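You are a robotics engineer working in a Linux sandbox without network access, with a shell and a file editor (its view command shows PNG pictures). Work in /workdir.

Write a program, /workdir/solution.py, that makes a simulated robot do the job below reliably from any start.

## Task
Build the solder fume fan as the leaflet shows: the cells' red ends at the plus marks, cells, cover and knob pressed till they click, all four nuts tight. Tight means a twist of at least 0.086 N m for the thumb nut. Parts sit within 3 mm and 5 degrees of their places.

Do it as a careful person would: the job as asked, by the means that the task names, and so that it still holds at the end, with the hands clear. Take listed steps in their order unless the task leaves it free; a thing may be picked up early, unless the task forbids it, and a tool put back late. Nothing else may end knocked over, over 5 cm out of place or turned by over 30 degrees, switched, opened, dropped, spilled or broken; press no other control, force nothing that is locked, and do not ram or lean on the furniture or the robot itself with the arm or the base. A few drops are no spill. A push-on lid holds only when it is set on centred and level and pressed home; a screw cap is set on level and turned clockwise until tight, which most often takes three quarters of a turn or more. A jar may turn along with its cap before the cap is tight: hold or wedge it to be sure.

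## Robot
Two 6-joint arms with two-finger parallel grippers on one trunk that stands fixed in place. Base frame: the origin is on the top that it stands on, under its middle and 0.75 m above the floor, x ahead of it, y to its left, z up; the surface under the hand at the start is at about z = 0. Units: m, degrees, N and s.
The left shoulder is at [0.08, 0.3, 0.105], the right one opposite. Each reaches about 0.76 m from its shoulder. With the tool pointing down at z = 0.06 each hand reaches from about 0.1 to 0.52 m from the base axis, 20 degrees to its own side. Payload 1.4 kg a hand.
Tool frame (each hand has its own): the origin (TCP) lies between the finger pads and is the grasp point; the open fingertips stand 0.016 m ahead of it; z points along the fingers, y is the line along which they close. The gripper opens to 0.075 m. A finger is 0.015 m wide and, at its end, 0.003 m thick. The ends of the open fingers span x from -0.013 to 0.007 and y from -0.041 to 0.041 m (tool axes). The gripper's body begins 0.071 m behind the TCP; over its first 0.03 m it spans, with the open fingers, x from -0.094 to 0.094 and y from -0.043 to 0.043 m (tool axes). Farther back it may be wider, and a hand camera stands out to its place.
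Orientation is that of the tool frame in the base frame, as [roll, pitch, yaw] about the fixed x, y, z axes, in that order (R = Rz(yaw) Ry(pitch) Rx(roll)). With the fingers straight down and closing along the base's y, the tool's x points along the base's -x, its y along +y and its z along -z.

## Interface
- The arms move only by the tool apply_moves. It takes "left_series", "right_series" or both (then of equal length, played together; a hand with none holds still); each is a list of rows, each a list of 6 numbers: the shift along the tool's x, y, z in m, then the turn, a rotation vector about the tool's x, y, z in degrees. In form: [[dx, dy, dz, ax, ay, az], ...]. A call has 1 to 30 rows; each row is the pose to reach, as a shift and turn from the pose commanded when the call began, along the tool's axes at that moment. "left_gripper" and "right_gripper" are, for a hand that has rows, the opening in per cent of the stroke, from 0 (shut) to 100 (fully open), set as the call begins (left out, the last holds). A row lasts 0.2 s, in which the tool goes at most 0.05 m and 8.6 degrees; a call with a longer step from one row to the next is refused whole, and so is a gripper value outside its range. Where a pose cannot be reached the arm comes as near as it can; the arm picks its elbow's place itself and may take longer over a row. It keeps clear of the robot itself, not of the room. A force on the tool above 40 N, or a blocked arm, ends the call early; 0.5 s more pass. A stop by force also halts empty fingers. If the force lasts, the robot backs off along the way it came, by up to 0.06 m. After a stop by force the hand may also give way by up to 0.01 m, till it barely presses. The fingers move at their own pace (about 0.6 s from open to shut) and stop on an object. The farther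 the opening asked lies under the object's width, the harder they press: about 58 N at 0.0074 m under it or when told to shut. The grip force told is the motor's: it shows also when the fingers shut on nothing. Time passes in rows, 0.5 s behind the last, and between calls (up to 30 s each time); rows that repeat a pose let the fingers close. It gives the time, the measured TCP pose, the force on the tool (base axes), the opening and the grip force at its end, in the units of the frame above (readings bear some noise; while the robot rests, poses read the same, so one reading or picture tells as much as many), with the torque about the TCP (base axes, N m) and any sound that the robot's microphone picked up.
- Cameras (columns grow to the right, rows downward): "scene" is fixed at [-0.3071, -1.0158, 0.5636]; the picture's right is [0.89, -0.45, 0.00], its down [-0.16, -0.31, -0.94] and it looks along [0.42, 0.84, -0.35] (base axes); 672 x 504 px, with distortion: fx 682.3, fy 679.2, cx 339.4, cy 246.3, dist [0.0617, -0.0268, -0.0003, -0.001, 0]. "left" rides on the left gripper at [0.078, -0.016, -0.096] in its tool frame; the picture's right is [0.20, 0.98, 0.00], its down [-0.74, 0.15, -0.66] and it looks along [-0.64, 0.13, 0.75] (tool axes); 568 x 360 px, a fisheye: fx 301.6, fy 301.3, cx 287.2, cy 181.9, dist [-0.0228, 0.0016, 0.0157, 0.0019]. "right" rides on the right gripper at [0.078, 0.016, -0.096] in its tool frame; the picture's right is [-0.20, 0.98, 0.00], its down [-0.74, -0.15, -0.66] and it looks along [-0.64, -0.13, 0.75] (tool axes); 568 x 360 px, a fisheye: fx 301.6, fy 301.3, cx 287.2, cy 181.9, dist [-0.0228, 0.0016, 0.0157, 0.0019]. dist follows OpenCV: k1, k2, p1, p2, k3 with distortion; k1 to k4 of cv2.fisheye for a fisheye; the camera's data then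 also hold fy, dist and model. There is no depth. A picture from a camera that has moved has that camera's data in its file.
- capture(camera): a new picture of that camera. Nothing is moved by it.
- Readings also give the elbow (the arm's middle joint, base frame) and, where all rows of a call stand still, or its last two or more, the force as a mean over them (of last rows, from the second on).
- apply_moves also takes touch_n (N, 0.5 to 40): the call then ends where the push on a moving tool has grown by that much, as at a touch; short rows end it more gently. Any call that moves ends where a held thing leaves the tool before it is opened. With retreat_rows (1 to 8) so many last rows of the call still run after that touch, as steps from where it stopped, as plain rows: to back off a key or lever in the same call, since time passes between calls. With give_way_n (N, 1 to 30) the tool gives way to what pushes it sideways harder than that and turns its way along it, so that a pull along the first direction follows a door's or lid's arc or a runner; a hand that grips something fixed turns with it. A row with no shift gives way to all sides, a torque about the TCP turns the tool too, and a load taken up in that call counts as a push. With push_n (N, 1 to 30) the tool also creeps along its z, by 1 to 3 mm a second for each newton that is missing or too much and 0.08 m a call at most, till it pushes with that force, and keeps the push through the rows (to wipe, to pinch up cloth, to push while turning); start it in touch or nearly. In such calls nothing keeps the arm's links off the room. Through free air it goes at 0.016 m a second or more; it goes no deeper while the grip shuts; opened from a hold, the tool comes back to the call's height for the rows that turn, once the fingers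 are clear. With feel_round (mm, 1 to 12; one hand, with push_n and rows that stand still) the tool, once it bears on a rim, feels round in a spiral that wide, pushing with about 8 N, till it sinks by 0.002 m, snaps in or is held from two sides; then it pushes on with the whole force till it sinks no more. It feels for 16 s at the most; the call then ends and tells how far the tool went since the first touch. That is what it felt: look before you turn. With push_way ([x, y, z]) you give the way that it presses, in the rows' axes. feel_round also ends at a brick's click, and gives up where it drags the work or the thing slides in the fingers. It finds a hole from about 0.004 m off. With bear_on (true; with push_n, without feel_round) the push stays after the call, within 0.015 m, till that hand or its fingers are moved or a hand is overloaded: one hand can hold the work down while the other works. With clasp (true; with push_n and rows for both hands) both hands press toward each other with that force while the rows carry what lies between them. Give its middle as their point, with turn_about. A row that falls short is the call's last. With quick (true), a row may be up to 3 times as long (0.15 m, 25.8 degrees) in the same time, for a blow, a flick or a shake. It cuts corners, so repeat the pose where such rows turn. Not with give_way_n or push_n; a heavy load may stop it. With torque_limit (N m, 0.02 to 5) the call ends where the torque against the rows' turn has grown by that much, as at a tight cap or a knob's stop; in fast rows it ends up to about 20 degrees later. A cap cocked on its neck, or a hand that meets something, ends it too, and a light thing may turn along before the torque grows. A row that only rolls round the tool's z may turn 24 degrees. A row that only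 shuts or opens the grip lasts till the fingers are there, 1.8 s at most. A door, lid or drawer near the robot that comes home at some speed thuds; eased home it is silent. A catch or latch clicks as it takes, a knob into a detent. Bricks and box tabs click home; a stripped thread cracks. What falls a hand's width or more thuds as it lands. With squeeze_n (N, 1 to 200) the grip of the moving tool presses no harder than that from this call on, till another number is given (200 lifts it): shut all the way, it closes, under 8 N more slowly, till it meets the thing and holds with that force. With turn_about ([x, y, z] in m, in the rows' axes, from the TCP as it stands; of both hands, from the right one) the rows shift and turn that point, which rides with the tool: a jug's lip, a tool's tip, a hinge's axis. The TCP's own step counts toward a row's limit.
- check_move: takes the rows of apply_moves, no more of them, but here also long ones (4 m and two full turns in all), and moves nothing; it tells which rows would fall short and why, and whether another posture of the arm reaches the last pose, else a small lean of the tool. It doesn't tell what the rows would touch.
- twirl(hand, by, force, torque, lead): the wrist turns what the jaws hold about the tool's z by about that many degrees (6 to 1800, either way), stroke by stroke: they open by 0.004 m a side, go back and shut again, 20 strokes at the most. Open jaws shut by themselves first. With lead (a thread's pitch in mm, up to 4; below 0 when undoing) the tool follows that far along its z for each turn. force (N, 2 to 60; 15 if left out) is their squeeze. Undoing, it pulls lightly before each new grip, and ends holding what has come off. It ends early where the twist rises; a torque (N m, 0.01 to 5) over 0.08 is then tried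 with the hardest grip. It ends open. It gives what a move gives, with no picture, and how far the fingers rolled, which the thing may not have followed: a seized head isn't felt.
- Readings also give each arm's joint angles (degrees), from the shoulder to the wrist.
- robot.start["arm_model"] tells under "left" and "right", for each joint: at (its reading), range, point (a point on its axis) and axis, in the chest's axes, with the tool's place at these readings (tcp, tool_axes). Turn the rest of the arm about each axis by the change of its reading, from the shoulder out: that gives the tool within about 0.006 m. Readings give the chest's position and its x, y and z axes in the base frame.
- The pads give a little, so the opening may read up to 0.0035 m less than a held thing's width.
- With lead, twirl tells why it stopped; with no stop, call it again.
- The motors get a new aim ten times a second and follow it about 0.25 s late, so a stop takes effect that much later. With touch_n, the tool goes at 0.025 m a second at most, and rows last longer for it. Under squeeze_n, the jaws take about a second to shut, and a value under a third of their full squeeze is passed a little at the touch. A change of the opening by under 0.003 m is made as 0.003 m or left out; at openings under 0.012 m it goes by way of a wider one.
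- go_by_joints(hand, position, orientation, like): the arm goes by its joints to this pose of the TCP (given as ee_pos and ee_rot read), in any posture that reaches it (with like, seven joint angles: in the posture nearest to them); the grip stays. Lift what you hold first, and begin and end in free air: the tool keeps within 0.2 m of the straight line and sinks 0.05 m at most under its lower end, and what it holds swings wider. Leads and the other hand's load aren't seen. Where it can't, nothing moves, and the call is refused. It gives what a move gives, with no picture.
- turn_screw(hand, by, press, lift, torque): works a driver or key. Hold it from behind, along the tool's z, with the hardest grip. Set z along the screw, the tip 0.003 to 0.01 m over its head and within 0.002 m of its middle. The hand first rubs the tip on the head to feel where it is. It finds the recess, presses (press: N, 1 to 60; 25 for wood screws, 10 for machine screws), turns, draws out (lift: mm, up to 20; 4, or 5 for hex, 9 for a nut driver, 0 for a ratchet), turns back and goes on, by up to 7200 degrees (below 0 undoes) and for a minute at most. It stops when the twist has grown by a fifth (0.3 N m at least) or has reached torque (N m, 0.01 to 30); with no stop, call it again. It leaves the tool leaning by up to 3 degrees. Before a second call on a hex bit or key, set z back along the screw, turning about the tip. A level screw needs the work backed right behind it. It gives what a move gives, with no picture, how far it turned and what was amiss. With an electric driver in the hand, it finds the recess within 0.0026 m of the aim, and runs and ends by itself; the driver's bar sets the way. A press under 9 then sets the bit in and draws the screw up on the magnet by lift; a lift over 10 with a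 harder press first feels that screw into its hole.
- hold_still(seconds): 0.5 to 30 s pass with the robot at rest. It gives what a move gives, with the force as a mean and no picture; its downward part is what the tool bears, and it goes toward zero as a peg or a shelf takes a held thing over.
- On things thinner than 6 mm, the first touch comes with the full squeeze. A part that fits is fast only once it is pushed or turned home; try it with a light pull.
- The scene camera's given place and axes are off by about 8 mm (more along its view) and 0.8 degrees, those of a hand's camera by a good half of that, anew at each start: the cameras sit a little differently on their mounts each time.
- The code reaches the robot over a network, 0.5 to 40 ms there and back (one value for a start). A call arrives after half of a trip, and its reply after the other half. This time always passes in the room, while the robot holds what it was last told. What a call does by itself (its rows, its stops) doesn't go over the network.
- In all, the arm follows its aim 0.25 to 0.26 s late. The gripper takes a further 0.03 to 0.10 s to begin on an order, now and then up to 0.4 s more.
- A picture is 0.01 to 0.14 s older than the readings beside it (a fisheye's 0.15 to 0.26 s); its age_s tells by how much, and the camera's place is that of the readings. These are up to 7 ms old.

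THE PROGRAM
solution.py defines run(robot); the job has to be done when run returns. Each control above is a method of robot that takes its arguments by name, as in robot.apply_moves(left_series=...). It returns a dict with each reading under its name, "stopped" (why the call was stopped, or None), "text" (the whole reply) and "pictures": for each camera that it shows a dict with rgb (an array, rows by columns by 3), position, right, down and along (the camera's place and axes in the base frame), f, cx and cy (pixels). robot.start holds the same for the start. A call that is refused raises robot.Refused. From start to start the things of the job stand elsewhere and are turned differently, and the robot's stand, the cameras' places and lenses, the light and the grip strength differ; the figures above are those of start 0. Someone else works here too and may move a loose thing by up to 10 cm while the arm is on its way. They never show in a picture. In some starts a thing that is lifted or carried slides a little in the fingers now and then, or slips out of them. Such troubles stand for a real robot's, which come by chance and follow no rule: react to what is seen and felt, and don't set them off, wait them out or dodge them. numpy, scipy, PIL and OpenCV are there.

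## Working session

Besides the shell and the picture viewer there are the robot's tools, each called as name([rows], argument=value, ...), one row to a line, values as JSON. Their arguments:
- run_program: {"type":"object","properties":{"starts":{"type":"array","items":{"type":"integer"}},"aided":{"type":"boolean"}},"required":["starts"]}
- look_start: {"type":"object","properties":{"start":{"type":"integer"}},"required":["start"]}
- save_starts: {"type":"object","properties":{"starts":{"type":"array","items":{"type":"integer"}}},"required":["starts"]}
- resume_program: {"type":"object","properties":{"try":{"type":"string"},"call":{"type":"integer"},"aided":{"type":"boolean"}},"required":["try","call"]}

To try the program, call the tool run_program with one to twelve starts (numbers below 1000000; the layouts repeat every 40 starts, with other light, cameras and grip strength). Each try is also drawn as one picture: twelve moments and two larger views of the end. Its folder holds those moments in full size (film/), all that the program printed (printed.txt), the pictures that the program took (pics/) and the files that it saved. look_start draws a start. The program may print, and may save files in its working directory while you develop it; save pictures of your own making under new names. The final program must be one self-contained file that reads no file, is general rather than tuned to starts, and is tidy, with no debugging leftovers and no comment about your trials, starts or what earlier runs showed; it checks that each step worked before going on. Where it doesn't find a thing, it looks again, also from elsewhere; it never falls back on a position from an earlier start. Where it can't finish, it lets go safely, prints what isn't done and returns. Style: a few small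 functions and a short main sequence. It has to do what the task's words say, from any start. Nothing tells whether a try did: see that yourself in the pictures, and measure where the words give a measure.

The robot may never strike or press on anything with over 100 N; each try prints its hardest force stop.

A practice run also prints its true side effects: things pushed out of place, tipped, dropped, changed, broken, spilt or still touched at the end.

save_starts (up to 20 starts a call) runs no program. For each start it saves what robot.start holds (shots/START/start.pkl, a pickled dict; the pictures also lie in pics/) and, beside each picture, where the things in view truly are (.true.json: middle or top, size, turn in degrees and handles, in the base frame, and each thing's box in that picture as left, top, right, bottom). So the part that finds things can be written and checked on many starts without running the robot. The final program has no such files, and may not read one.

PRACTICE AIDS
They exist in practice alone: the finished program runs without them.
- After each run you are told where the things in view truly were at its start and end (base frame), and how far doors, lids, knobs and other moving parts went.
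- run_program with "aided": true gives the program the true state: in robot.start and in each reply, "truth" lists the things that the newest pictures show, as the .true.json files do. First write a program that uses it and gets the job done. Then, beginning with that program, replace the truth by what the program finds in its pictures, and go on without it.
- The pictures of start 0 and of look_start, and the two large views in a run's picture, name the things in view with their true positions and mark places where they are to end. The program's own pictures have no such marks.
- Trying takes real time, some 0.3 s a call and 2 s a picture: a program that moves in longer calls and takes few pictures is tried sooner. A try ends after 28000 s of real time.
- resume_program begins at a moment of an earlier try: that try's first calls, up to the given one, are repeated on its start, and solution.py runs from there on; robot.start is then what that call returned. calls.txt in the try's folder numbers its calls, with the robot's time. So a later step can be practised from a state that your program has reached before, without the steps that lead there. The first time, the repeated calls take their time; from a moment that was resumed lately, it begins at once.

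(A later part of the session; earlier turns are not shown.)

```bash
cd /workdir; cat src/a_geom.py src/b_shapes.py
```

```text
"""Builds the solder fume fan with two soft arms and their hand cameras.

The readings of the arms are degrees off, so each picture is matched with shape
models of the fingers and the parts. One Kalman filter keeps the errors of both
arms and the places of all parts, and every move is made in true coordinates.
Lengths are in metres and angles in degrees; the shape models are in millimetres.
"""
import contextlib
import copy
import functools
import itertools

import cv2
import numpy as np
from scipy.linalg import block_diag
from scipy.spatial import ConvexHull
from scipy.spatial.transform import Rotation

MM = 1e-3
UP = np.array([0.0, 0.0, 1.0])


class Setback(Exception):
    """A step did not work; it may be tried again."""
    cost = 1


class OutOfReach(Setback):
    """A hand did not get to a pose."""
    cost = 0.5


class Lost(Setback):
    """A search of the whole table did not find a thing."""
    cost = 4


# ---------------------------------------------------------------- poses

def turn(axis, degrees):
    """Rotation about the x, y or z axis (0, 1, 2)."""
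    c, s = np.cos(np.radians(degrees)), np.sin(np.radians(degrees))
    i, j = (axis + 1) % 3, (axis + 2) % 3
    R = np.eye(3)
    R[i, i], R[i, j], R[j, i], R[j, j] = c, -s, s, c
    return R


def pose(place=(0, 0, 0), R=np.eye(3)):
    T = np.eye(4)
    T[:3, :3], T[:3, 3] = R, place
    return T


def flat_pose(place, yaw=0.0):
    return pose(place, turn(2, yaw))


def yaw_of(T):
    return np.degrees(np.arctan2(T[1, 0], T[0, 0]))


def tilt_of(T):
    return np.degrees(np.arccos(np.clip(T[2, 2], -1, 1)))


def inverse(T):
    return pose(-T[:3, 3] @ T[:3, :3], T[:3, :3].T)


def act(T, points):
    return points @ T[:3, :3].T + T[:3, 3]


def nudged(T, twist):
    """T shifted by twist[:3] and turned about its own origin by twist[3:] (radians)."""
    return pose(T[:3, 3] + twist[:3], cv2.Rodrigues(np.array(twist[3:], float))[0] @ T[:3, :3])


def twist_between(A, B):
    """The twist that nudges A to B."""
    return np.r_[B[:3, 3] - A[:3, 3], Rotation.from_matrix(B[:3, :3] @ A[:3, :3].T).as_rotvec()]


def raised(T, height):
    return pose(T[:3, 3] + height * UP, T[:3, :3])


def spread(*sigmas):
    """Variances of a twist from its deviations: three in mm, three in degrees."""
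    return np.r_[np.array(sigmas[:3]) * MM, np.radians(sigmas[3:])] ** 2


def pointing_down(place, heading, lean=0.0):
    """Tool pose whose camera looks toward the heading; the fingers lean that way too."""
    return pose(place, turn(2, heading) @ turn(1, 180 - lean))


# ---------------------------------------------------------------- arm geometry
# Both arms use the same six angles here: pan, shoulder, elbow, wrist, side tilt, roll.

LOWEST = np.array([-140, -88, 2, -88, -88, -118.0])
HIGHEST = np.array([140, 118, 175, 88, 88, 118.0])
UPPER_ARM, FOREARM, WRIST = 0.264, np.array([0.245, 0, 0.06]), 0.074
WRIST_TO_TCP = np.array([0.044, 0, 0.1663])
FLIP = np.diag([-1.0, 1.0, -1.0])


def arm_chain(q):
    """Places and axes of the joints, and the tool pose, from the top of the arm's pillar."""
    R = turn(2, q[0])
    places, axes = [np.zeros(3), R[:, 0] * 0.02], [UP, R[:, 1]]
    for angle, link in ((q[1], UPPER_ARM * UP), (q[2] - 90, FOREARM), (q[3] - 90, -WRIST * UP)):
        R = R @ turn(1, angle)
        places.append(places[-1] + R @ link)
        axes.append(R[:, 1])
    axes[-1] = R[:, 0]
    R = R @ turn(0, q[4]) @ turn(2, q[5]) @ FLIP
    return np.array(places + places[-1:]), np.array(axes + [-R[:, 2]]), pose(places[-1] + R @ WRIST_TO_TCP, R)


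def arm_angles(T):
    """Joint angles for a tool pose, seen from the top of the pillar; nan if it is too far."""
    w = T[:3, 3] - T[:3, :3] @ WRIST_TO_TCP
    pan = np.degrees(np.arctan2(w[1], w[0]))
    M = turn(2, -pan) @ T[:3, :3]
    lean = np.arctan2(M[0, 2], -M[2, 2])
    r, h = np.hypot(w[0], w[1]) - 0.02 - WRIST * np.sin(lean), w[2] + WRIST * np.cos(lean)
    a, b, d = UPPER_ARM, np.linalg.norm(FOREARM), np.hypot(r, h)
    if not abs(a - b) < d < a + b:
        return np.full(6, np.nan)
    shoulder = np.degrees(np.arctan2(r, h) - np.arccos((a * a + d * d - b * b) / (2 * a * d)))
    elbow = 180 + np.degrees(np.arctan2(FOREARM[2], FOREARM[0]) - np.arccos((a * a + b * b - d * d) / (2 * a * b)))
    M = turn(1, np.degrees(lean)) @ M
    side = np.degrees(np.arcsin(np.clip(M[1, 2], -1, 1)))
    return np.array([pan, shoulder, elbow, 180 - np.degrees(lean) - shoulder - elbow, side,
                     yaw_of(turn(0, -side) @ M @ FLIP)])


def joint_room(q):
    """Degrees left to the nearest joint stop."""
    return np.nan_to_num(np.minimum(q - LOWEST, HIGHEST - q).min(), nan=-99)


def gravity_torques(q):
    places, axes, tool = arm_chain(q)
    centres = np.r_[(places[1:4] + places[2:5]) / 2, [places[4], places[4] + 0.07 * tool[:3, 2]]]
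    weights = 9.81 * np.array([1.2, 0.9, 0.45, 0.4, 0.7])
    levers = np.array([weights[j - 1:] @ (centres[j - 1:] - places[j]) for j in range(1, 5)])
    return levers[:, 0] * axes[1:5, 1] - levers[:, 1] * axes[1:5, 0]


# ---------------------------------------------------------------- shapes

COLOURS = {  # logarithms, against the table top: brightness, red over green, yellow over blue
    'table': (0, 0, 0), 'slab': (-.55, -.06, -.15), 'slot': (-1.1, -.03, -.1), 'steel': (-.55, 0, 0),
    'black': (-1.35, 0, 0), 'finger': (-1.5, 0, 0), 'white': (.17, 0, 0), 'hole': (-2, np.nan, np.nan),
    'red': (-.68, .85, .5), 'green': (-.55, -.62, .08), 'teal': (-.6, -.74, -.41), 'blue': (-.68, -.42, -.74),
    'orange': (-.48, .64, .92), 'foam': (-1.35, 0, 0), 'brass': (-.45, .22, .85), 'glint': (.3, .02, .2),
    'yellow': (-.22, .19, 1.15)}
BOLD, PLAIN, FINE, VAGUE = 99, 5, 2, 0  # from how many mm away a piece's edges are sought


class Solid:
    """A convex piece of a model: its planes, and sample points along its edges."""

    def __init__(self, corners, colour, reach=BOLD):
        corners = np.asarray(corners, float)
        hull = ConvexHull(corners)
        planes, face = np.unique(hull.equations.round(5) + 0.0, axis=0, return_inverse=True)
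        self.colour, self.reach = colour, reach
        self.normals, self.offsets = planes[:, :3], -planes[:, 3] * MM
        self.centre = (corners.min(0) + corners.max(0)) / 2 * MM
        self.radius = np.linalg.norm(corners * MM - self.centre, axis=1).max()
        self.painted = np.ptp(corners, axis=0).min() < 0.5
        samples = []
        for i, k in itertools.product(range(len(hull.simplices)), range(3)):
            f, g = face[i], face[hull.neighbors[i, k]]
            a, b = corners[np.delete(hull.simplices[i], k)] * MM
            length = np.linalg.norm(b - a)
            if f < g and length > 0.3 * MM:
                n = int(np.ceil(length / (3 * MM)))
                samples += [[*(a + (b - a) * (u + 0.5) / n), *((b - a) / n), f, g] for u in range(n)]
        samples = np.array(samples)
        self.points, self.steps, self.faces = samples[:, :3], samples[:, 3:6], samples[:, 6:].astype(int)
        self.crease = (self.normals[self.faces].prod(1).sum(1) < 0.55) & (not self.painted and colour != 'foam')

    def outline(self, eye):
        """Which samples lie on edges that show from there."""
        facing = (self.normals @ eye > self.offsets)[self.faces]
        return (facing[:, 0] != facing[:, 1]) | (facing.all(1) & self.crease)

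    def hit(self, eye, rays):
        """Distance along each ray (inf for a miss) and the face that it meets."""
        slope = rays @ self.normals.T + 1e-12
        t = (self.offsets - self.normals @ eye) / slope
        entry = np.where(slope < 0, t, -1.0)
        near = entry.max(1)
        return np.where((near > 0) & (near <= np.where(slope > 0, t, 9).min(1)), near, np.inf), entry.argmax(1)

    def distance(self, points):
        return (points @ self.normals.T - self.offsets).max(1)


def block(width, depth, low, high, colour, at=(0, 0), corner=0.0, reach=BOLD):
    arc = np.radians(np.arange(0, 91, 22.5))
    ring = [(at[0] + sx * (width / 2 - corner + corner * np.cos(a)), at[1] + sy * (depth / 2 - corner + corner * np.sin(a)))
            for sx in (-1, 1) for sy in (-1, 1) for a in arc]
    return Solid([(*p, z) for p in set(ring) for z in (low, high)], colour, reach)


def lathe(profile, colour, at=(0, 0), lying=False, reach=BOLD):
    """A round piece from (diameter, height) pairs; a lying one has its axis along x."""
    n = 24 if profile[0][0] > 5 else 12
    angles = np.arange(n) * 2 * np.pi / n
    scale = 0.5 * (1 + 3.3 / n ** 2)
    corners = np.array([(at[0] + d * scale * np.cos(a), at[1] + d * scale * np.sin(a), z) for d, z in profile for a in angles])
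    return Solid(corners[:, [2, 0, 1]] if lying else corners, colour, reach)


def spot(diameter, height, colour, at=(0, 0), reach=FINE):
    return lathe([(diameter, height), (diameter, height + 0.02)], colour, at, reach=reach)


def patch(width, depth, height, colour, at=(0, 0), corner=0.0, reach=BOLD):
    return block(width, depth, height, height + 0.02, colour, at, corner, reach)


SLAB_TOP, FLOOR_TOP, ROD_TOP, SHAFT_TOP = 16.0, 18.0, 73.0, 27.6
STACK, HOLDER, SHAFT = np.array([42.0, 8.0]), np.array([-40.2, 8.0]), np.array([4.0, -34.0])
HOLES = np.array([(25, 25), (-25, 25), (-25, -25), (25, -25)], float)
BAYS = np.array([(0, 15.2), (0, -15.2)])


def base_solids():
    solids = [block(162, 92, 0, SLAB_TOP - 0.3, 'slab', corner=7),
              block(70.7, 53, SLAB_TOP, FLOOR_TOP, 'black', HOLDER, reach=VAGUE),
              lathe([(9.6, SLAB_TOP), (9.6, 18)], 'steel', SHAFT, reach=VAGUE),
              lathe([(5, 18), (5, SHAFT_TOP)], 'steel', SHAFT, reach=VAGUE)]
    solids += [patch(37.8, 3, SLAB_TOP, 'slot', STACK + (0, 6 * k), 1.4, FINE) for k in range(-3, 4)]
    solids += [lathe([(3.6, SLAB_TOP), (3.6, ROD_TOP - 1.2), (2, ROD_TOP)], 'steel', STACK + h) for h in HOLES]
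    solids += [block(1.2, 53, FLOOR_TOP, 31.4, 'black', HOLDER + (x, 0)) for x in (-34.6, 34.6)]
    for bay in HOLDER + BAYS:
        solids += [patch(12.9, 12.9, FLOOR_TOP + 0.05, 'red', bay + (24.1, 0)),
                   patch(8, 3.7, FLOOR_TOP + 0.05, 'white', bay + (-24, 3.2))]
        solids += [block(7, 1.2, FLOOR_TOP, 29, 'black', bay + (x, y), reach=VAGUE) for x in (-23, 23) for y in (-10, 10)]
    return solids


def trunk_solids():
    """The robot's own foot and pole, and the pillars of its arms."""
    ring = [(18 * np.cos(a), 18 * np.sin(a), 0) for a in np.arange(12) * np.pi / 6]
    return [lathe([(100, 0), (100, 45)], 'steel'), lathe([(80, 45), (70, 75), (50, 105)], 'black', reach=VAGUE),
            Solid(np.r_[np.add(ring, (5, 0, 100)), np.add(ring, (-75, 0, 320))], 'black', VAGUE),
            *(lathe([(66, 0), (66, 170)], 'black', (60, y), reach=VAGUE) for y in (-300, 300))]


def corner_holes(height):
    return [spot(4.2, height + 0.05, 'hole', h, PLAIN) for h in HOLES]


SOLIDS = {
    'base': base_solids(),
    'trunk': trunk_solids(),
    'cell': [lathe([(18, -32.5), (18, 20.5)], 'green', lying=True), lathe([(18, 20.5), (18, 32.5)], 'red', lying=True)],
    'cover': [block(76, 58, 0, 24, 'teal', corner=3)],
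    'knob': [lathe([(16.5, 0), (16.5, 15)], 'yellow')],
    'spacer': [lathe([(12.8, 0.4), (12.8, 8.6)], 'blue'), spot(4.2, 9, 'hole')],
    'fan': [block(60, 60, 0, 25, 'black', corner=3), spot(19.3, 25.05, 'white', reach=BOLD)] + corner_holes(25),
    'frame': [block(60, 9.75, 0, 12, 'orange', (0, y), 3) for y in (-25.1, 25.1)] + corner_holes(12)
    + [block(9.75, 54, 0, 12, 'orange', (x, 0)) for x in (-25.1, 25.1)] + [block(41, 41, 0, 2, 'black', reach=VAGUE)],
    'filter': [block(39, 39, 0.4, 9, 'foam', corner=1.5)],
    'guard': [block(60, 60, 0, 5, 'white', corner=3)] + corner_holes(5)
    + [spot(d, 5.05 + k * 0.03, ('slot', 'white')[k % 2]) for k, d in enumerate((45, 40.4, 35.6, 31, 26.2, 21.6, 16.8, 12.2))]
    + [patch(46, 2.4, 5.35, 'white', reach=VAGUE), patch(2.4, 46, 5.35, 'white', reach=VAGUE)],
    'nut': [lathe([(16.9, 3.2), (16.9, 11.6)], 'brass'), lathe([(12.5, 0), (12.5, 3.2)], 'brass', reach=VAGUE),
            spot(3.8, 12, 'hole')]}


FINGER_TIP = 16.0
FINGER_RINGS = [  # corners of a finger's cross sections, from its tip up
    [(6.5, -0.35, 14.7), (6.5, 2.9, 14.7), (-6, 0, 14.9), (-6, 3.2, 14.9)],
    [(6.4, 0.86, -9.8), (5.9, 7.42, -9.8), (-26.7, 0.45, -9.6), (-26.7, 6, -9.6)],
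    [(6.3, 2.34, -39.7), (6.3, 19.23, -39.7), (-55.4, 2.87, -39.4), (-55.4, 16, -39.4)],
    [(8, 2.4, -51), (8, 26, -51), (-95, 3, -51), (-95, 26, -51)],
    [(8, 2.4, -72), (8, 28, -72), (-95, 3, -72), (-95, 28, -72)]]
FINGERS = {side: [Solid(np.array(FINGER_RINGS[k] + FINGER_RINGS[k + 1]) * (1, side, 1), 'finger', BOLD if k < 2 else VAGUE) for k in range(4)]
           for side in (1, -1)}
PALM = block(102, 90, -110, -60, 'finger', (-43, 0), reach=VAGUE)


def hand_pieces(T, gap):
    return [(solid, T @ pose((0, side * gap / 2, 0))) for side in FINGERS for solid in FINGERS[side]] + [(PALM, T)]
```

```bash
cd /workdir; cat src/c_view.py src/d_belief.py
```

```text
# ---------------------------------------------------------------- pictures

CONTRAST = np.array([[.33, .34, .33], [1, -1, 0], [.5, .5, -1]])
GAMMA = 1.6


class View:
    """A hand camera's picture, with the arm's readings at that moment."""

    def __init__(self, picture, tool):
        self.tool, self.readings, self.gap = tool, (tool.q, tool.play, tool.gap), tool.gap
        self.rgb = cv2.GaussianBlur(picture['rgb'].astype(np.float32), (0, 0), 0.5)
        self.focus = np.array([picture['f'], picture['fy']])
        self.middle = np.array([picture['cx'], picture['cy']])
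        self.bend = np.r_[np.array(picture['dist'][:4], float)[::-1], 1]
        self.size = np.array(self.rgb.shape[1::-1])
        self.T = tool.camera.T

    def colours(self):
        """Each pixel's colour against the table's, and whether the hand leaves it free."""
        coarse = np.stack(np.meshgrid(np.arange(2, self.size[0], 4), np.arange(2, self.size[1], 4)), -1)
        rays = self.rays(coarse.reshape(-1, 2))
        free = np.isinf(cast(hand_pieces(self.T @ inverse(self.tool.camera.local), self.gap), self.T[:3, 3], rays)[0])
        near = self.rgb[2::4, 2::4].reshape(-1, 3)[free & (rays[:, 2] < -0.5)]
        low, high = np.percentile(near.sum(1), (50, 85))
        white = np.median(near[(near.sum(1) >= low) & (near.sum(1) <= high)], axis=0)
        free = cv2.resize(cv2.erode(free.reshape(coarse.shape[:2]).astype(np.float32), np.ones((3, 3))), tuple(self.size))
        return np.dstack([np.log((self.rgb + 4) / (white + 4)) @ CONTRAST.T, free]).astype(np.float32)

    def pixels(self, points):
        p = (points - self.T[:3, 3]) @ self.T[:3, :3]
        r = np.hypot(p[..., 0], p[..., 1]) + 1e-12
        angle = np.arctan2(r, p[..., 2])
        return p[..., :2] * (angle * np.polyval(self.bend, angle ** 2) / r)[..., None] * self.focus + self.middle

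    def rays(self, pixels):
        m = (pixels - self.middle) / self.focus
        r = angle = np.hypot(m[..., 0], m[..., 1]) + 1e-12
        for _ in range(4):
            angle = r / np.polyval(self.bend, angle ** 2)
        return np.concatenate([m * (np.sin(angle) / r)[..., None], np.cos(angle)[..., None]], -1) @ self.T[:3, :3].T

    def shades_at(self, points):
        """Colours at a grid of points in the room, and how well each is seen."""
        seen = cv2.remap(self.colours, self.pixels(points).astype(np.float32), None, cv2.INTER_LINEAR)
        return seen[..., :3], seen[..., 3] * np.minimum((0.25 / np.linalg.norm(points - self.T[:3, 3], axis=-1)) ** 4, 1.5)

    def inside(self, pixels, border=5):
        return ((pixels > border) & (pixels < self.size - 1 - border)).all(-1)


def cast(pieces, eye, rays):
    """For each ray the distance to the nearest (solid, pose) piece, its number and its shading."""
    depth, which, shade = np.full(len(rays), np.inf), np.full(len(rays), -1), np.ones(len(rays))
    for k, (solid, T) in enumerate(pieces):
        to_centre = act(T, solid.centre) - eye
        far = np.linalg.norm(to_centre)
        near = np.flatnonzero(rays @ to_centre > (np.sqrt(far ** 2 - solid.radius ** 2) if far > solid.radius else -far))
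        if len(near):
            t, face = solid.hit((eye - T[:3, 3]) @ T[:3, :3], rays[near] @ T[:3, :3])
            first = t < depth[near]
            near = near[first]
            depth[near], which[near] = t[first], k
            shade[near] = 0.55 + 0.45 * np.clip(solid.normals[face[first]] @ T[2, :3], 0, 1)
    return depth, which, shade


class Edges:
    """The edges of some pieces as they should show in a view, and where they are found."""

    def __init__(self, view, pieces, wanted):
        eye = view.T[:3, 3]
        rows = [np.zeros((0, 7))]
        for k in np.flatnonzero(wanted):
            solid, T = pieces[k]
            shown = solid.outline((eye - T[:3, 3]) @ T[:3, :3])
            rows.append(np.c_[act(T, solid.points[shown]), solid.steps[shown] @ T[:3, :3].T, np.full(shown.sum(), k)])
        rows = np.concatenate(rows)
        rows = rows[view.inside(view.pixels(rows[:, :3]))]
        self.points, self.piece = rows[:, :3], rows[:, 6].astype(int)
        self.limit = np.array([solid.reach for solid, _ in pieces])[self.piece] * MM
        self.limit = np.maximum(self.limit * view.focus[0] / np.linalg.norm(self.points - eye, axis=1), 2.6)
        self.pixels = view.pixels(self.points)
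        along = view.pixels(self.points + rows[:, 3:6]) - self.pixels
        length = np.linalg.norm(along, axis=1) + 1e-9
        self.share = np.minimum(length / 3, 1)
        self.normal = along[:, ::-1] * [-1, 1] / length[:, None]
        rays = np.concatenate([view.rays(self.pixels + side * self.normal) for side in (0, -1, 1)])
        depth, which, shade = (a.reshape(3, -1) for a in cast(pieces, eye, rays))
        colours = np.array([COLOURS[solid.colour] for solid, _ in pieces] + [COLOURS['table']])[which]
        colours[..., 0] += np.log(shade)
        shiny = np.array([solid.colour == 'brass' for solid, _ in pieces] + [False])[which] & (shade > 0.97)
        colours = np.stack([colours, np.where(shiny[..., None], COLOURS['glint'], colours)], 2)
        self.step = np.nan_to_num(colours[2] - colours[1])
        self.keep((depth[0] > np.linalg.norm(self.points - eye, axis=1) - 0.6 * MM)
                  & (np.linalg.norm(self.step[:, 0], axis=1) > 0.2) & (self.share > 0.1))

    def keep(self, chosen):
        for name, value in vars(self).items():
            setattr(self, name, value[chosen])

    def search(self, view, reach):
        """Looks up to reach pixels across each edge for the expected step in colour."""
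        k = np.arange(-reach.max() - 2, reach.max() + 2.1, 0.5)
        grid = (self.pixels[:, None, None] + k[:, None, None] * self.normal[:, None, None]
                + np.array([-1.2, 0, 1.2])[:, None] * (self.normal[:, ::-1] * [1, -1])[:, None, None])
        grid = grid.astype(np.float32).reshape(len(grid), -1, 2)
        profile = cv2.remap(view.rgb, grid, None, cv2.INTER_LINEAR, borderMode=cv2.BORDER_REPLICATE)
        profile, k = profile.reshape(len(grid), -1, 3, 3).mean(2), k[2:-2]
        steps = np.log((profile[:, 4:] + 6) / (profile[:, :-4] + 6)) @ CONTRAST.T
        size = np.linalg.norm(self.step, axis=2, keepdims=True) + 1e-9
        score = self.step / size @ steps.swapaxes(1, 2)
        off_colour = np.sqrt(np.maximum((steps ** 2).sum(2)[:, None] - score ** 2, 0))
        score = np.minimum(score - 0.3 * off_colour, 0.6 * size + 0.2 * score).max(1)
        best = np.arange(len(grid)), (score * np.exp(-0.5 * (k / reach[:, None]) ** 2) * (abs(k) <= reach[:, None])).argmax(1)
        slope = profile[:, 4:] ** GAMMA - profile[:, :-4] ** GAMMA
        slope = np.maximum((slope * slope[best][:, None]).sum(2), 0)
        slope = (slope / (slope[best][:, None] + 1e-9)) ** 2
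        self.offset = k[best[1]]
        for _ in range(3):
            weight = slope * np.exp(-0.5 * ((k - self.offset[:, None]) / 1.2) ** 2) + 1e-9
            self.offset = (weight @ k) / weight.sum(1)
        self.strength = np.clip((score[best] - 0.05) / 0.15, 0, 1)

    def gradient(self, view):
        """Pixels that each edge moves along its normal, per metre along each axis."""
        return np.stack([((view.pixels(self.points + 1e-5 * e) - self.pixels) * self.normal).sum(1) for e in np.eye(3)], 1) / 1e-5


# ---------------------------------------------------------------- what is known

def lying(shift, yaw, height=0.15):
    """Variances for a thing that lies flat."""
    return spread(shift, shift, height, 0.15, 0.15, yaw)


def pushed(shift, yaw):
    """Variances for a thing that may have been pushed along."""
    return spread(shift, shift, 0, 0, 0, yaw)


class Belief:
    """One Gaussian over the errors of both arms and the places of all things."""

    def __init__(self):
        self.x, self.P = np.zeros(0), np.zeros((0, 0))

    def add(self, mean, variances):
        self.x, self.P = np.r_[self.x, mean], block_diag(self.P, np.diag(variances))
        return slice(len(self.x) - len(mean), len(self.x))

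    def saved(self):
        return self.x.copy(), self.P.copy()

    def loosen(self, block, variances, keep=1.0):
        self.x[block] *= keep
        self.P[block] *= keep
        self.P[:, block] *= keep
        self.P[block, block] += np.diag(variances)

    def weigh(self, J, weights, residuals):
        """The step and the covariance that some measurements lead to."""
        P = np.linalg.solve(np.eye(len(self.x)) + self.P @ (J.T * weights @ J), self.P)
        return P @ (J.T @ (weights * residuals)), (P + P.T) / 2


class Frame:
    """An uncertain pose, which rides on a parent frame or stands in the room."""

    def __init__(self, belief, parent=None, anchor=np.eye(4), variances=np.zeros(6)):
        self.belief, self.block = belief, belief.add(np.zeros(6), variances)
        self.parent, self.anchor = parent, anchor

    def put(self, parent, anchor, variances):
        self.parent, self.anchor = parent, anchor
        self.belief.loosen(self.block, variances, keep=0)

    @property
    def local(self):
        return nudged(self.anchor, self.belief.x[self.block])

    @property
    def T(self):
        return self.parent.T @ self.local if self.parent else self.local

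    def jacobian(self):
        """How the frame's twist in the room follows from the belief's state."""
        J, R = np.zeros((6, len(self.belief.x))), np.eye(3)
        if self.parent:
            J, T = self.parent.jacobian(), self.parent.T
            R = T[:3, :3]
            J[:3] += np.cross(J[3:].T, R @ self.local[:3, 3]).T
        J[:, self.block] += block_diag(R, R)
        return J


class Thing(Frame):
    def __init__(self, belief, kind):
        super().__init__(belief)
        self.kind, self.known = kind, False

    def put(self, parent, anchor, variances):
        super().put(parent, anchor, variances)
        self.known = True

    def loosen(self, variances):
        self.belief.loosen(self.block, variances)

    def pieces(self):
        T = self.T
        return [(solid, T) for solid in SOLIDS[self.kind]]

    def mistaken(self, view):
        """A nut and the knob look alike but for the nut's hole."""
        if self.kind not in ('nut', 'knob'):
            return False
        top = np.stack(np.meshgrid(np.arange(-4, 4.1, 0.5), np.arange(-4, 4.1, 0.5), 13.5 if self.kind == 'knob' else 12), -1)
        brightness = view.shades_at(act(self.T, top[:, :, 0] * MM))[0][..., 0]
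        return (np.median(brightness) - brightness.min() > 0.2) != (self.kind == 'nut')


class Tool:
    """The true pose of a hand: the read joint angles and a model of their errors."""
    ERRORS = np.array(  # mean and deviation: offsets, gains, sag per N m, play of the first joint
        [(0, 1.5), (0, 1.2), (0, 1.2), (0, 3), (0, 1.8), (0, 3.5)]
        + [(0.1, 0.15), (0, 0.15), (0.14, 0.15), (0.2, 0.25), (-0.42, 0.15), (0, 0.1)]
        + [(0.05, 0.02), (0.09, 0.04), (0.97, 0.15), (0.68, 0.1), (-0.12, 0.03)])
    SLACK = spread(0.4, 0.4, 0.4, 0.1, 0.1, 0.1)

    def __init__(self, belief, pillar, mount):
        self.belief, self.pillar = belief, pillar
        self.errors = belief.add(self.ERRORS[:, 0], self.ERRORS[:, 1] ** 2)
        self.foot = Frame(belief, None, pose(pillar, turn(1, -0.8)), spread(12, 8, 8, 0.5, 0.6, 0.1))
        self.slack = belief.add(np.zeros(6), self.SLACK)
        self.camera = Frame(belief, self, mount, spread(4.5, 3, 4.5, 0.3, 0.3, 0.3))
        self.q, self.play, self.gap, self.seen_at, self.memo = np.zeros(6), 0.0, 0.075, None, (None,)

    def terms(self, q):
        return np.c_[np.eye(6), np.diag((q - (0, 25, 80, 75, 0, 0)) / 50),
                     np.diag(np.r_[0, gravity_torques(q), 0])[:, 1:5], np.eye(6)[0] * self.play]

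    def chain(self):
        key = (self.q.tobytes(), self.play, self.belief.x[self.errors].tobytes())
        if key != self.memo[0]:
            terms = self.terms(self.q)
            self.memo = key, terms, *arm_chain(self.q + terms @ self.belief.x[self.errors])
        return self.memo[1:]

    @property
    def T(self):
        return nudged(self.foot.T @ self.chain()[-1], self.belief.x[self.slack])

    def jacobian(self):
        terms, places, axes, T = self.chain()
        J, R = self.foot.jacobian(), self.foot.T[:3, :3]
        J[:3] += np.cross(J[3:].T, R @ T[:3, 3]).T
        J[:, self.errors] = np.radians(np.r_[R @ np.cross(axes, T[:3, 3] - places).T, R @ axes.T]) @ terms
        J[:, self.slack] = np.eye(6)
        return J

    def pose_at(self, q):
        """The true pose at other readings."""
        T = arm_chain(q + self.terms(q) @ self.belief.x[self.errors])[-1]
        return nudged(self.foot.T @ T, self.belief.x[self.slack])

    def angles_for(self, T):
        """The readings at which the hand truly has this pose."""
        q = true = arm_angles(inverse(self.foot.T) @ nudged(T, -self.belief.x[self.slack]))
        for _ in range(2):
            q = true - self.terms(q) @ self.belief.x[self.errors]
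        return q

    def arrive(self, q, play, gap):
        """Takes new readings over; the unmodelled slack fades with the way gone."""
        keep = np.exp(-np.abs(q - self.q).sum() / 60)
        self.belief.loosen(self.slack, self.SLACK * (1 - keep ** 2), keep)
        self.q, self.play, self.gap = q, play, gap

    def pieces(self):
        return hand_pieces(self.T, self.gap)


def edge_terms(view, owners, wanted):
    """The edges that should show of the wanted owners, their owners' numbers and their Jacobian."""
    view.T = view.tool.camera.T
    pieces = [(k, piece) for k, owner in enumerate(owners) for piece in owner.pieces()]
    edges = Edges(view, [piece for _, piece in pieces], [owners[k] in wanted and piece[0].reach for k, piece in pieces])
    owner = np.array([k for k, _ in pieces])[edges.piece]
    gradient = edges.gradient(view)

    def moved_by(frame, chosen):
        return np.c_[gradient[chosen], np.cross(edges.points[chosen] - frame.T[:3, 3], gradient[chosen])] @ frame.jacobian()

    J = -moved_by(view.tool.camera, owner >= 0)
    for k in set(owner):
        J[owner == k] += moved_by(owners[k], owner == k)
    return edges, owner, J


def fit_view(belief, view, things, wanted, widest):
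    """Fits the wanted things to a picture. Gives the new covariance and, for each, how well and how much it shows."""
    owners = [view.tool] + [thing for thing in things if thing.known]
    prior, P, narrow = belief.x.copy(), belief.P, 1.0
    for _ in range(14):
        edges, owner, J = edge_terms(view, owners, [view.tool] + wanted)
        doubt = np.minimum(2.5 * np.sqrt(np.abs(J @ belief.P * J).sum(1)), widest)
        reach = np.maximum(doubt * narrow, 2)
        edges.search(view, reach)
        noise = np.maximum(reach / 3, 0.8)
        weights = edges.share * edges.strength * (reach < edges.limit) / (noise ** 2 + 2 * edges.offset ** 2)
        step, P = belief.weigh(J, weights, edges.offset + J @ (belief.x - prior))
        moved = np.abs(J @ (prior + step - belief.x)).max()
        belief.x, narrow = prior + step, narrow * 0.68
        if narrow * doubt.max() < 1.2 and moved < 0.5:
            break
    found = edges.share * edges.strength * (np.abs(edges.offset) < 1.3)
    shown = {o: edges.share[owner == k].sum() for k, o in enumerate(owners)}
    return P, {o: (found[owner == k].sum() / (shown[o] + 1e-6), shown[o]) for k, o in enumerate(owners)}


def observe(belief, view, things, wanted, widest=30, least=0.5):
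    """Takes a picture into the belief. Gives the wanted things that showed where they should."""
    tool = view.tool
    now = tool.q, tool.play, tool.gap
    tool.arrive(*view.readings)
    prior = belief.x.copy()
    while True:
        P, scores = fit_view(belief, view, things, wanted, widest)
        good = [thing for thing in wanted if scores[thing][0] > least]
        if all(thing in good or scores[thing][1] < 1 for thing in wanted):
            break
        belief.x, wanted = prior.copy(), good
    belief.P, view.T, view.scores = P, tool.camera.T, scores
    tool.arrive(*now)
    return good
```

```bash
cd /workdir; cat src/e_arm.py src/f_find.py
```

```text
# ---------------------------------------------------------------- moving an arm

TRAVEL_HEIGHT = 0.135
ROW_SHIFT, ROW_TURN = 0.035, 7.5
STIFFNESS = np.array([80, 80, 80, 9, 9, 9])  # of the joints, N m per radian


def read_pose(reply, side):
    return pose(reply[side + '_ee_pos'], Rotation.from_euler('xyz', reply[side + '_ee_rot'], degrees=True).as_matrix())


def eased_steps(length):
    """Shares of a way that is so many full rows long, with a soft start and end."""
    n = int(np.ceil(length + 2 * min(1, length + 0.01)))
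    speed = np.minimum(np.minimum(np.arange(n) + 1, n - np.arange(n)), 3)
    shares = np.cumsum(speed) / speed.sum()
    return shares if speed.max() / speed.sum() * length <= 1.05 else eased_steps(length + 0.5)


def rows_apart(A, B, shift=ROW_SHIFT):
    twist = twist_between(A, B)
    return max(np.linalg.norm(twist[:3]) / shift, np.degrees(np.linalg.norm(twist[3:])) / ROW_TURN)


class Arm:
    """Moves a hand to true poses."""

    def __init__(self, robot, side, belief):
        self.robot, self.side, self.sign = robot, side, 1 if side == 'left' else -1
        self.pillar = pose((0.06, 0.3 * self.sign, 0.105))
        mount = Rotation.from_euler('xyz', (-41.04, 0, 90 - 11.7 * self.sign), degrees=True).as_matrix()
        self.tool = Tool(belief, self.pillar[:3, 3], pose((0.0782, -0.0163 * self.sign, -0.0958), mount))
        self.sounds, self.parked = '', False
        self.take_readings(robot.start)
        self.aim = self.tool.q

    def take_readings(self, reply):
        q = arm_angles(inverse(self.pillar) @ read_pose(reply, self.side))
        self.tool.arrive(q, np.clip(self.tool.play + (q[0] - self.tool.q[0]) / 0.12, -1, 1), reply[self.side + '_finger_gap'])
        self.squeeze = reply[self.side + '_grasp_force']
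        self.sounds += str(reply.get('heard') or '')

    def send(self, aims, gap=None, **options):
        """Plays one set of joint aims a row. Tells whether a torque limit ended it."""
        self.parked = False
        if gap is not None:
            options[self.side + '_gripper'] = float(np.clip(gap / 0.075 * 100, 0, 100))
        for first in range(0, len(aims), 30):
            start, rows, rolled = inverse(arm_chain(self.aim)[-1]), [], np.zeros(3)
            for aim in aims[first:first + 30]:
                twist = twist_between(np.eye(4), start @ arm_chain(aim)[-1])
                if twist[3:] @ rolled < -2:
                    twist[3:] *= 1 - 2 * np.pi / np.linalg.norm(twist[3:])
                rolled = twist[3:]
                rows.append([*map(float, twist[:3]), *map(float, np.degrees(rolled))])
            try:
                reply = self.robot.apply_moves(**{self.side + '_series': rows}, **options)
            except self.robot.Refused as refusal:
                raise Setback(f'a move was refused ({refusal})') from None
            self.take_readings(reply)
            ended = reply['stopped'] or next((key for key in reply if 'reach' in key), None)
            self.aim = self.tool.q if ended else aim
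            if ended and 'torque_limit' in options and 'torque' in ended:
                return True
            if ended:
                raise (Setback if reply['stopped'] else OutOfReach)(f'the {self.side} hand was stopped ({ended})')
        return False

    def eased(self, T):
        """T, or the nearest pose that the arm reaches by leaning the hand outward and sinking."""
        out = np.degrees(np.arctan2(*(T - self.pillar)[1::-1, 3]))
        for k in range(40):
            E = pose(T[:3, 3] - max(k - 12, 0) * 3 * MM * UP, turn(2, out) @ turn(1, -2 * min(k, 12)) @ turn(2, -out) @ T[:3, :3])
            if joint_room(self.tool.angles_for(E)) > 1.5:
                return E
        raise OutOfReach('a pose is out of reach')

    def glide(self, *poses, shift=ROW_SHIFT, rest=2, **options):
        """Goes along straight lines through some poses."""
        path, start = [], self.tool.pose_at(self.aim)
        for T in poses:
            twist = twist_between(start, T)
            path += [self.tool.angles_for(nudged(start, twist * share)) for share in eased_steps(rows_apart(start, T, shift))]
            start = T
        if np.isnan(path).any():
            raise OutOfReach('a pose is out of reach')
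        self.send(list(np.clip(path + path[-1:] * rest, LOWEST + 0.3, HIGHEST - 0.3)), **options)

    def swing(self, stations, **options):
        """Goes through joint space, by way of some sets of readings."""
        fine = joint_path([self.aim] + list(stations))
        poses = [arm_chain(q)[-1] for q in fine]
        way = np.cumsum([0] + [rows_apart(A, B) + 1e-6 for A, B in zip(poses, poses[1:])])
        path = list(np.array([np.interp(eased_steps(way[-1]) * way[-1], way, column) for column in fine.T]).T)
        self.send(path + path[-1:] * 2, **options)

    def aloft(self, T):
        return self.eased(raised(T, max(TRAVEL_HEIGHT - T[2, 3], 0)))

    def bear_down(self, T, point, force):
        """Aims so that the soft joints keep the pose T while the hand presses down on a point of its frame."""
        q = self.tool.angles_for(T)
        places, axes, tool = arm_chain(q)
        aim = q - np.degrees(force * np.cross(axes, act(tool, point) - places)[:, 2] / STIFFNESS)
        self.swing([np.clip(aim, LOWEST + 0.3, HIGHEST - 0.3)])

    def grip(self, gap, rows=4):
        """Moves the fingers. A soft part that rebounds from them ends a call early, so it is repeated."""
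        aims = [self.aim] * rows
        for _ in range(3):
            with contextlib.suppress(Setback):
                return self.send(aims, gap)

    def clasps(self):
        return self.squeeze > 2 and self.tool.gap > 3 * MM

    def view(self):
        return View(self.robot.capture(camera=self.side)['pictures'][self.side], self.tool)


def joint_path(corners):
    return np.concatenate([corners[:1]] + [np.linspace(a, b, 12)[1:] for a, b in zip(corners, corners[1:])])


# ---------------------------------------------------------------- finding things

FIELD = np.array([(-0.12, -0.44), (0.58, 0.44)])
SYMMETRY = {'base': 360, 'cell': 360, 'cover': 180, 'fan': 90, 'frame': 90, 'filter': 90, 'guard': 90,
            'knob': 0, 'spacer': 0, 'nut': 0}
SOUGHT = {  # grid size, height of the plane searched over the part's origin, colours that tell it, weight of its dark marks
    'base': (3, 17, ('slab', 'black', 'red'), 0), 'cover': (2, 14, ('teal',), 0), 'fan': (2, 24, ('black', 'white'), 0),
    'frame': (2, 11, ('orange',), 0), 'guard': (1, 5, ('white',), 0.8), 'cell': (2, 3, ('green', 'red'), 0),
    'filter': (2, 6, ('foam',), 0), 'nut': (1, 12, ('brass',), 0.5), 'knob': (2, 11, ('yellow',), 0),
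    'spacer': (2, 6, ('blue',), 0)}
DIMMEST = {'white': 0.45, 'table': 0.7, 'black': 2, 'foam': 2, 'slab': 0.45}


def field_grid(cell, height):
    x, y = np.meshgrid(*(np.arange(low, high, cell) for low, high in FIELD.T), indexing='ij')
    return np.stack([x, y, np.full_like(x, height)], -1)


def darkness(brightness):
    return cv2.GaussianBlur(brightness, (0, 0), 2.5) - brightness


def likeness(shades, colour):
    if colour == 'mark':
        return np.clip(darkness(shades[..., 0]) / 0.15, -1, 1)
    bright, hue = COLOURS[colour][0], np.array(COLOURS[colour][1:], np.float32)
    depth = np.linalg.norm(hue)
    along = hue / depth if depth else np.array([1, 0], np.float32)
    off = shades[..., 1:] - hue
    misfit = (np.maximum(np.maximum(shades[..., 0] - bright - 0.25, bright - DIMMEST.get(colour, 0.6) - shades[..., 0]), 0) / 0.2) ** 2
    misfit += (off @ along / (0.06 + 0.3 * depth)) ** 2 + (off @ (along[::-1] * (1, -1)) / (0.09 + 0.07 * depth)) ** 2
    return np.exp(-0.5 * misfit)


def chart(views, grid, colours):
    """How much each place of the grid looks like each colour, and how well it was seen."""
    sums, seen = dict.fromkeys(colours, 0), 1e-6
    for view in views:
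        shades, weight = view.shades_at(grid)
        seen = seen + weight
        for colour in colours:
            sums[colour] = sums[colour] + weight * likeness(shades, colour)
    return {colour: (total / (seen + 0.03)).astype(np.float32) for colour, total in sums.items()}, seen


@functools.cache
def stencils(kind):
    """Weights over a part seen from above, for each of its telling colours."""
    solids, (cell, _, colours, marks) = SOLIDS[kind], SOUGHT[kind]
    cell *= MM
    n = int((max(np.linalg.norm(solid.points[:, :2], axis=1).max() for solid in solids) + 10 * MM) / cell)
    along = (np.arange(3 * (2 * n + 1)) - 3 * n - 1) * cell / 3
    rays = np.stack([*np.meshgrid(along, along, indexing='ij'), np.full((len(along),) * 2, -5.0)], -1)
    rays /= np.linalg.norm(rays, axis=-1, keepdims=True)
    which = cast([(solid, np.eye(4)) for solid in solids], 5 * UP, rays.reshape(-1, 3))[1].reshape(rays.shape[:2])
    shown = np.array([solid.colour for solid in solids] + ['table'])[which]
    away = cv2.distanceTransform((which < 0).astype(np.uint8), cv2.DIST_L2, 3) * cell / 3
    *masks, rim, marked = (cv2.resize(mask.astype(np.float32), (2 * n + 1,) * 2, interpolation=cv2.INTER_AREA) for mask in (
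        *(shown == colour for colour in colours), (away > 3 * MM) & (away < 10 * MM), np.isin(shown, ('slot', 'hole'))))
    shares = np.array([mask.sum() for mask in masks]) ** 0.25
    shares *= (1 - marks) / shares.sum()
    weights = {colour: mask / mask.sum() * share for colour, mask, share in zip(colours, masks, shares)}
    weights[colours[0]] -= 0.8 * shares[0] * rim / rim.sum()
    if marks:
        weights['mark'] = -marks * darkness(marked) / np.abs(darkness(marked)).sum()
    return weights


def candidates(kind, views, count, low):
    """The places that look most like this kind of part, as (score, pose)."""
    cell, weights = SOUGHT[kind][0] * MM, stencils(kind)
    grid = field_grid(cell, (low + SOUGHT[kind][1]) * MM)
    looks, n = chart(views, grid, weights)[0], len(weights[SOUGHT[kind][2][0]])
    best, best_yaw = np.full(grid.shape[:2], -1.0), np.zeros(grid.shape[:2])
    for yaw in np.arange(0, max(SYMMETRY[kind], 1), 6 if kind == 'base' else 10):
        spin = cv2.getRotationMatrix2D((n // 2, n // 2), yaw, 1)
        score = sum(cv2.filter2D(looks[c], -1, cv2.warpAffine(weights[c], spin, (n, n))) for c in weights)
        best_yaw[score > best], best = yaw, np.maximum(score, best)
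    found = []
    for _ in range(count):
        i = np.unravel_index(best.argmax(), best.shape)
        found.append((best[i], flat_pose((*grid[i][:2], low * MM), best_yaw[i])))
        best[np.linalg.norm(grid - grid[i], axis=-1) < max(0.3 * n * cell, 12 * MM)] = -1
    return found
```

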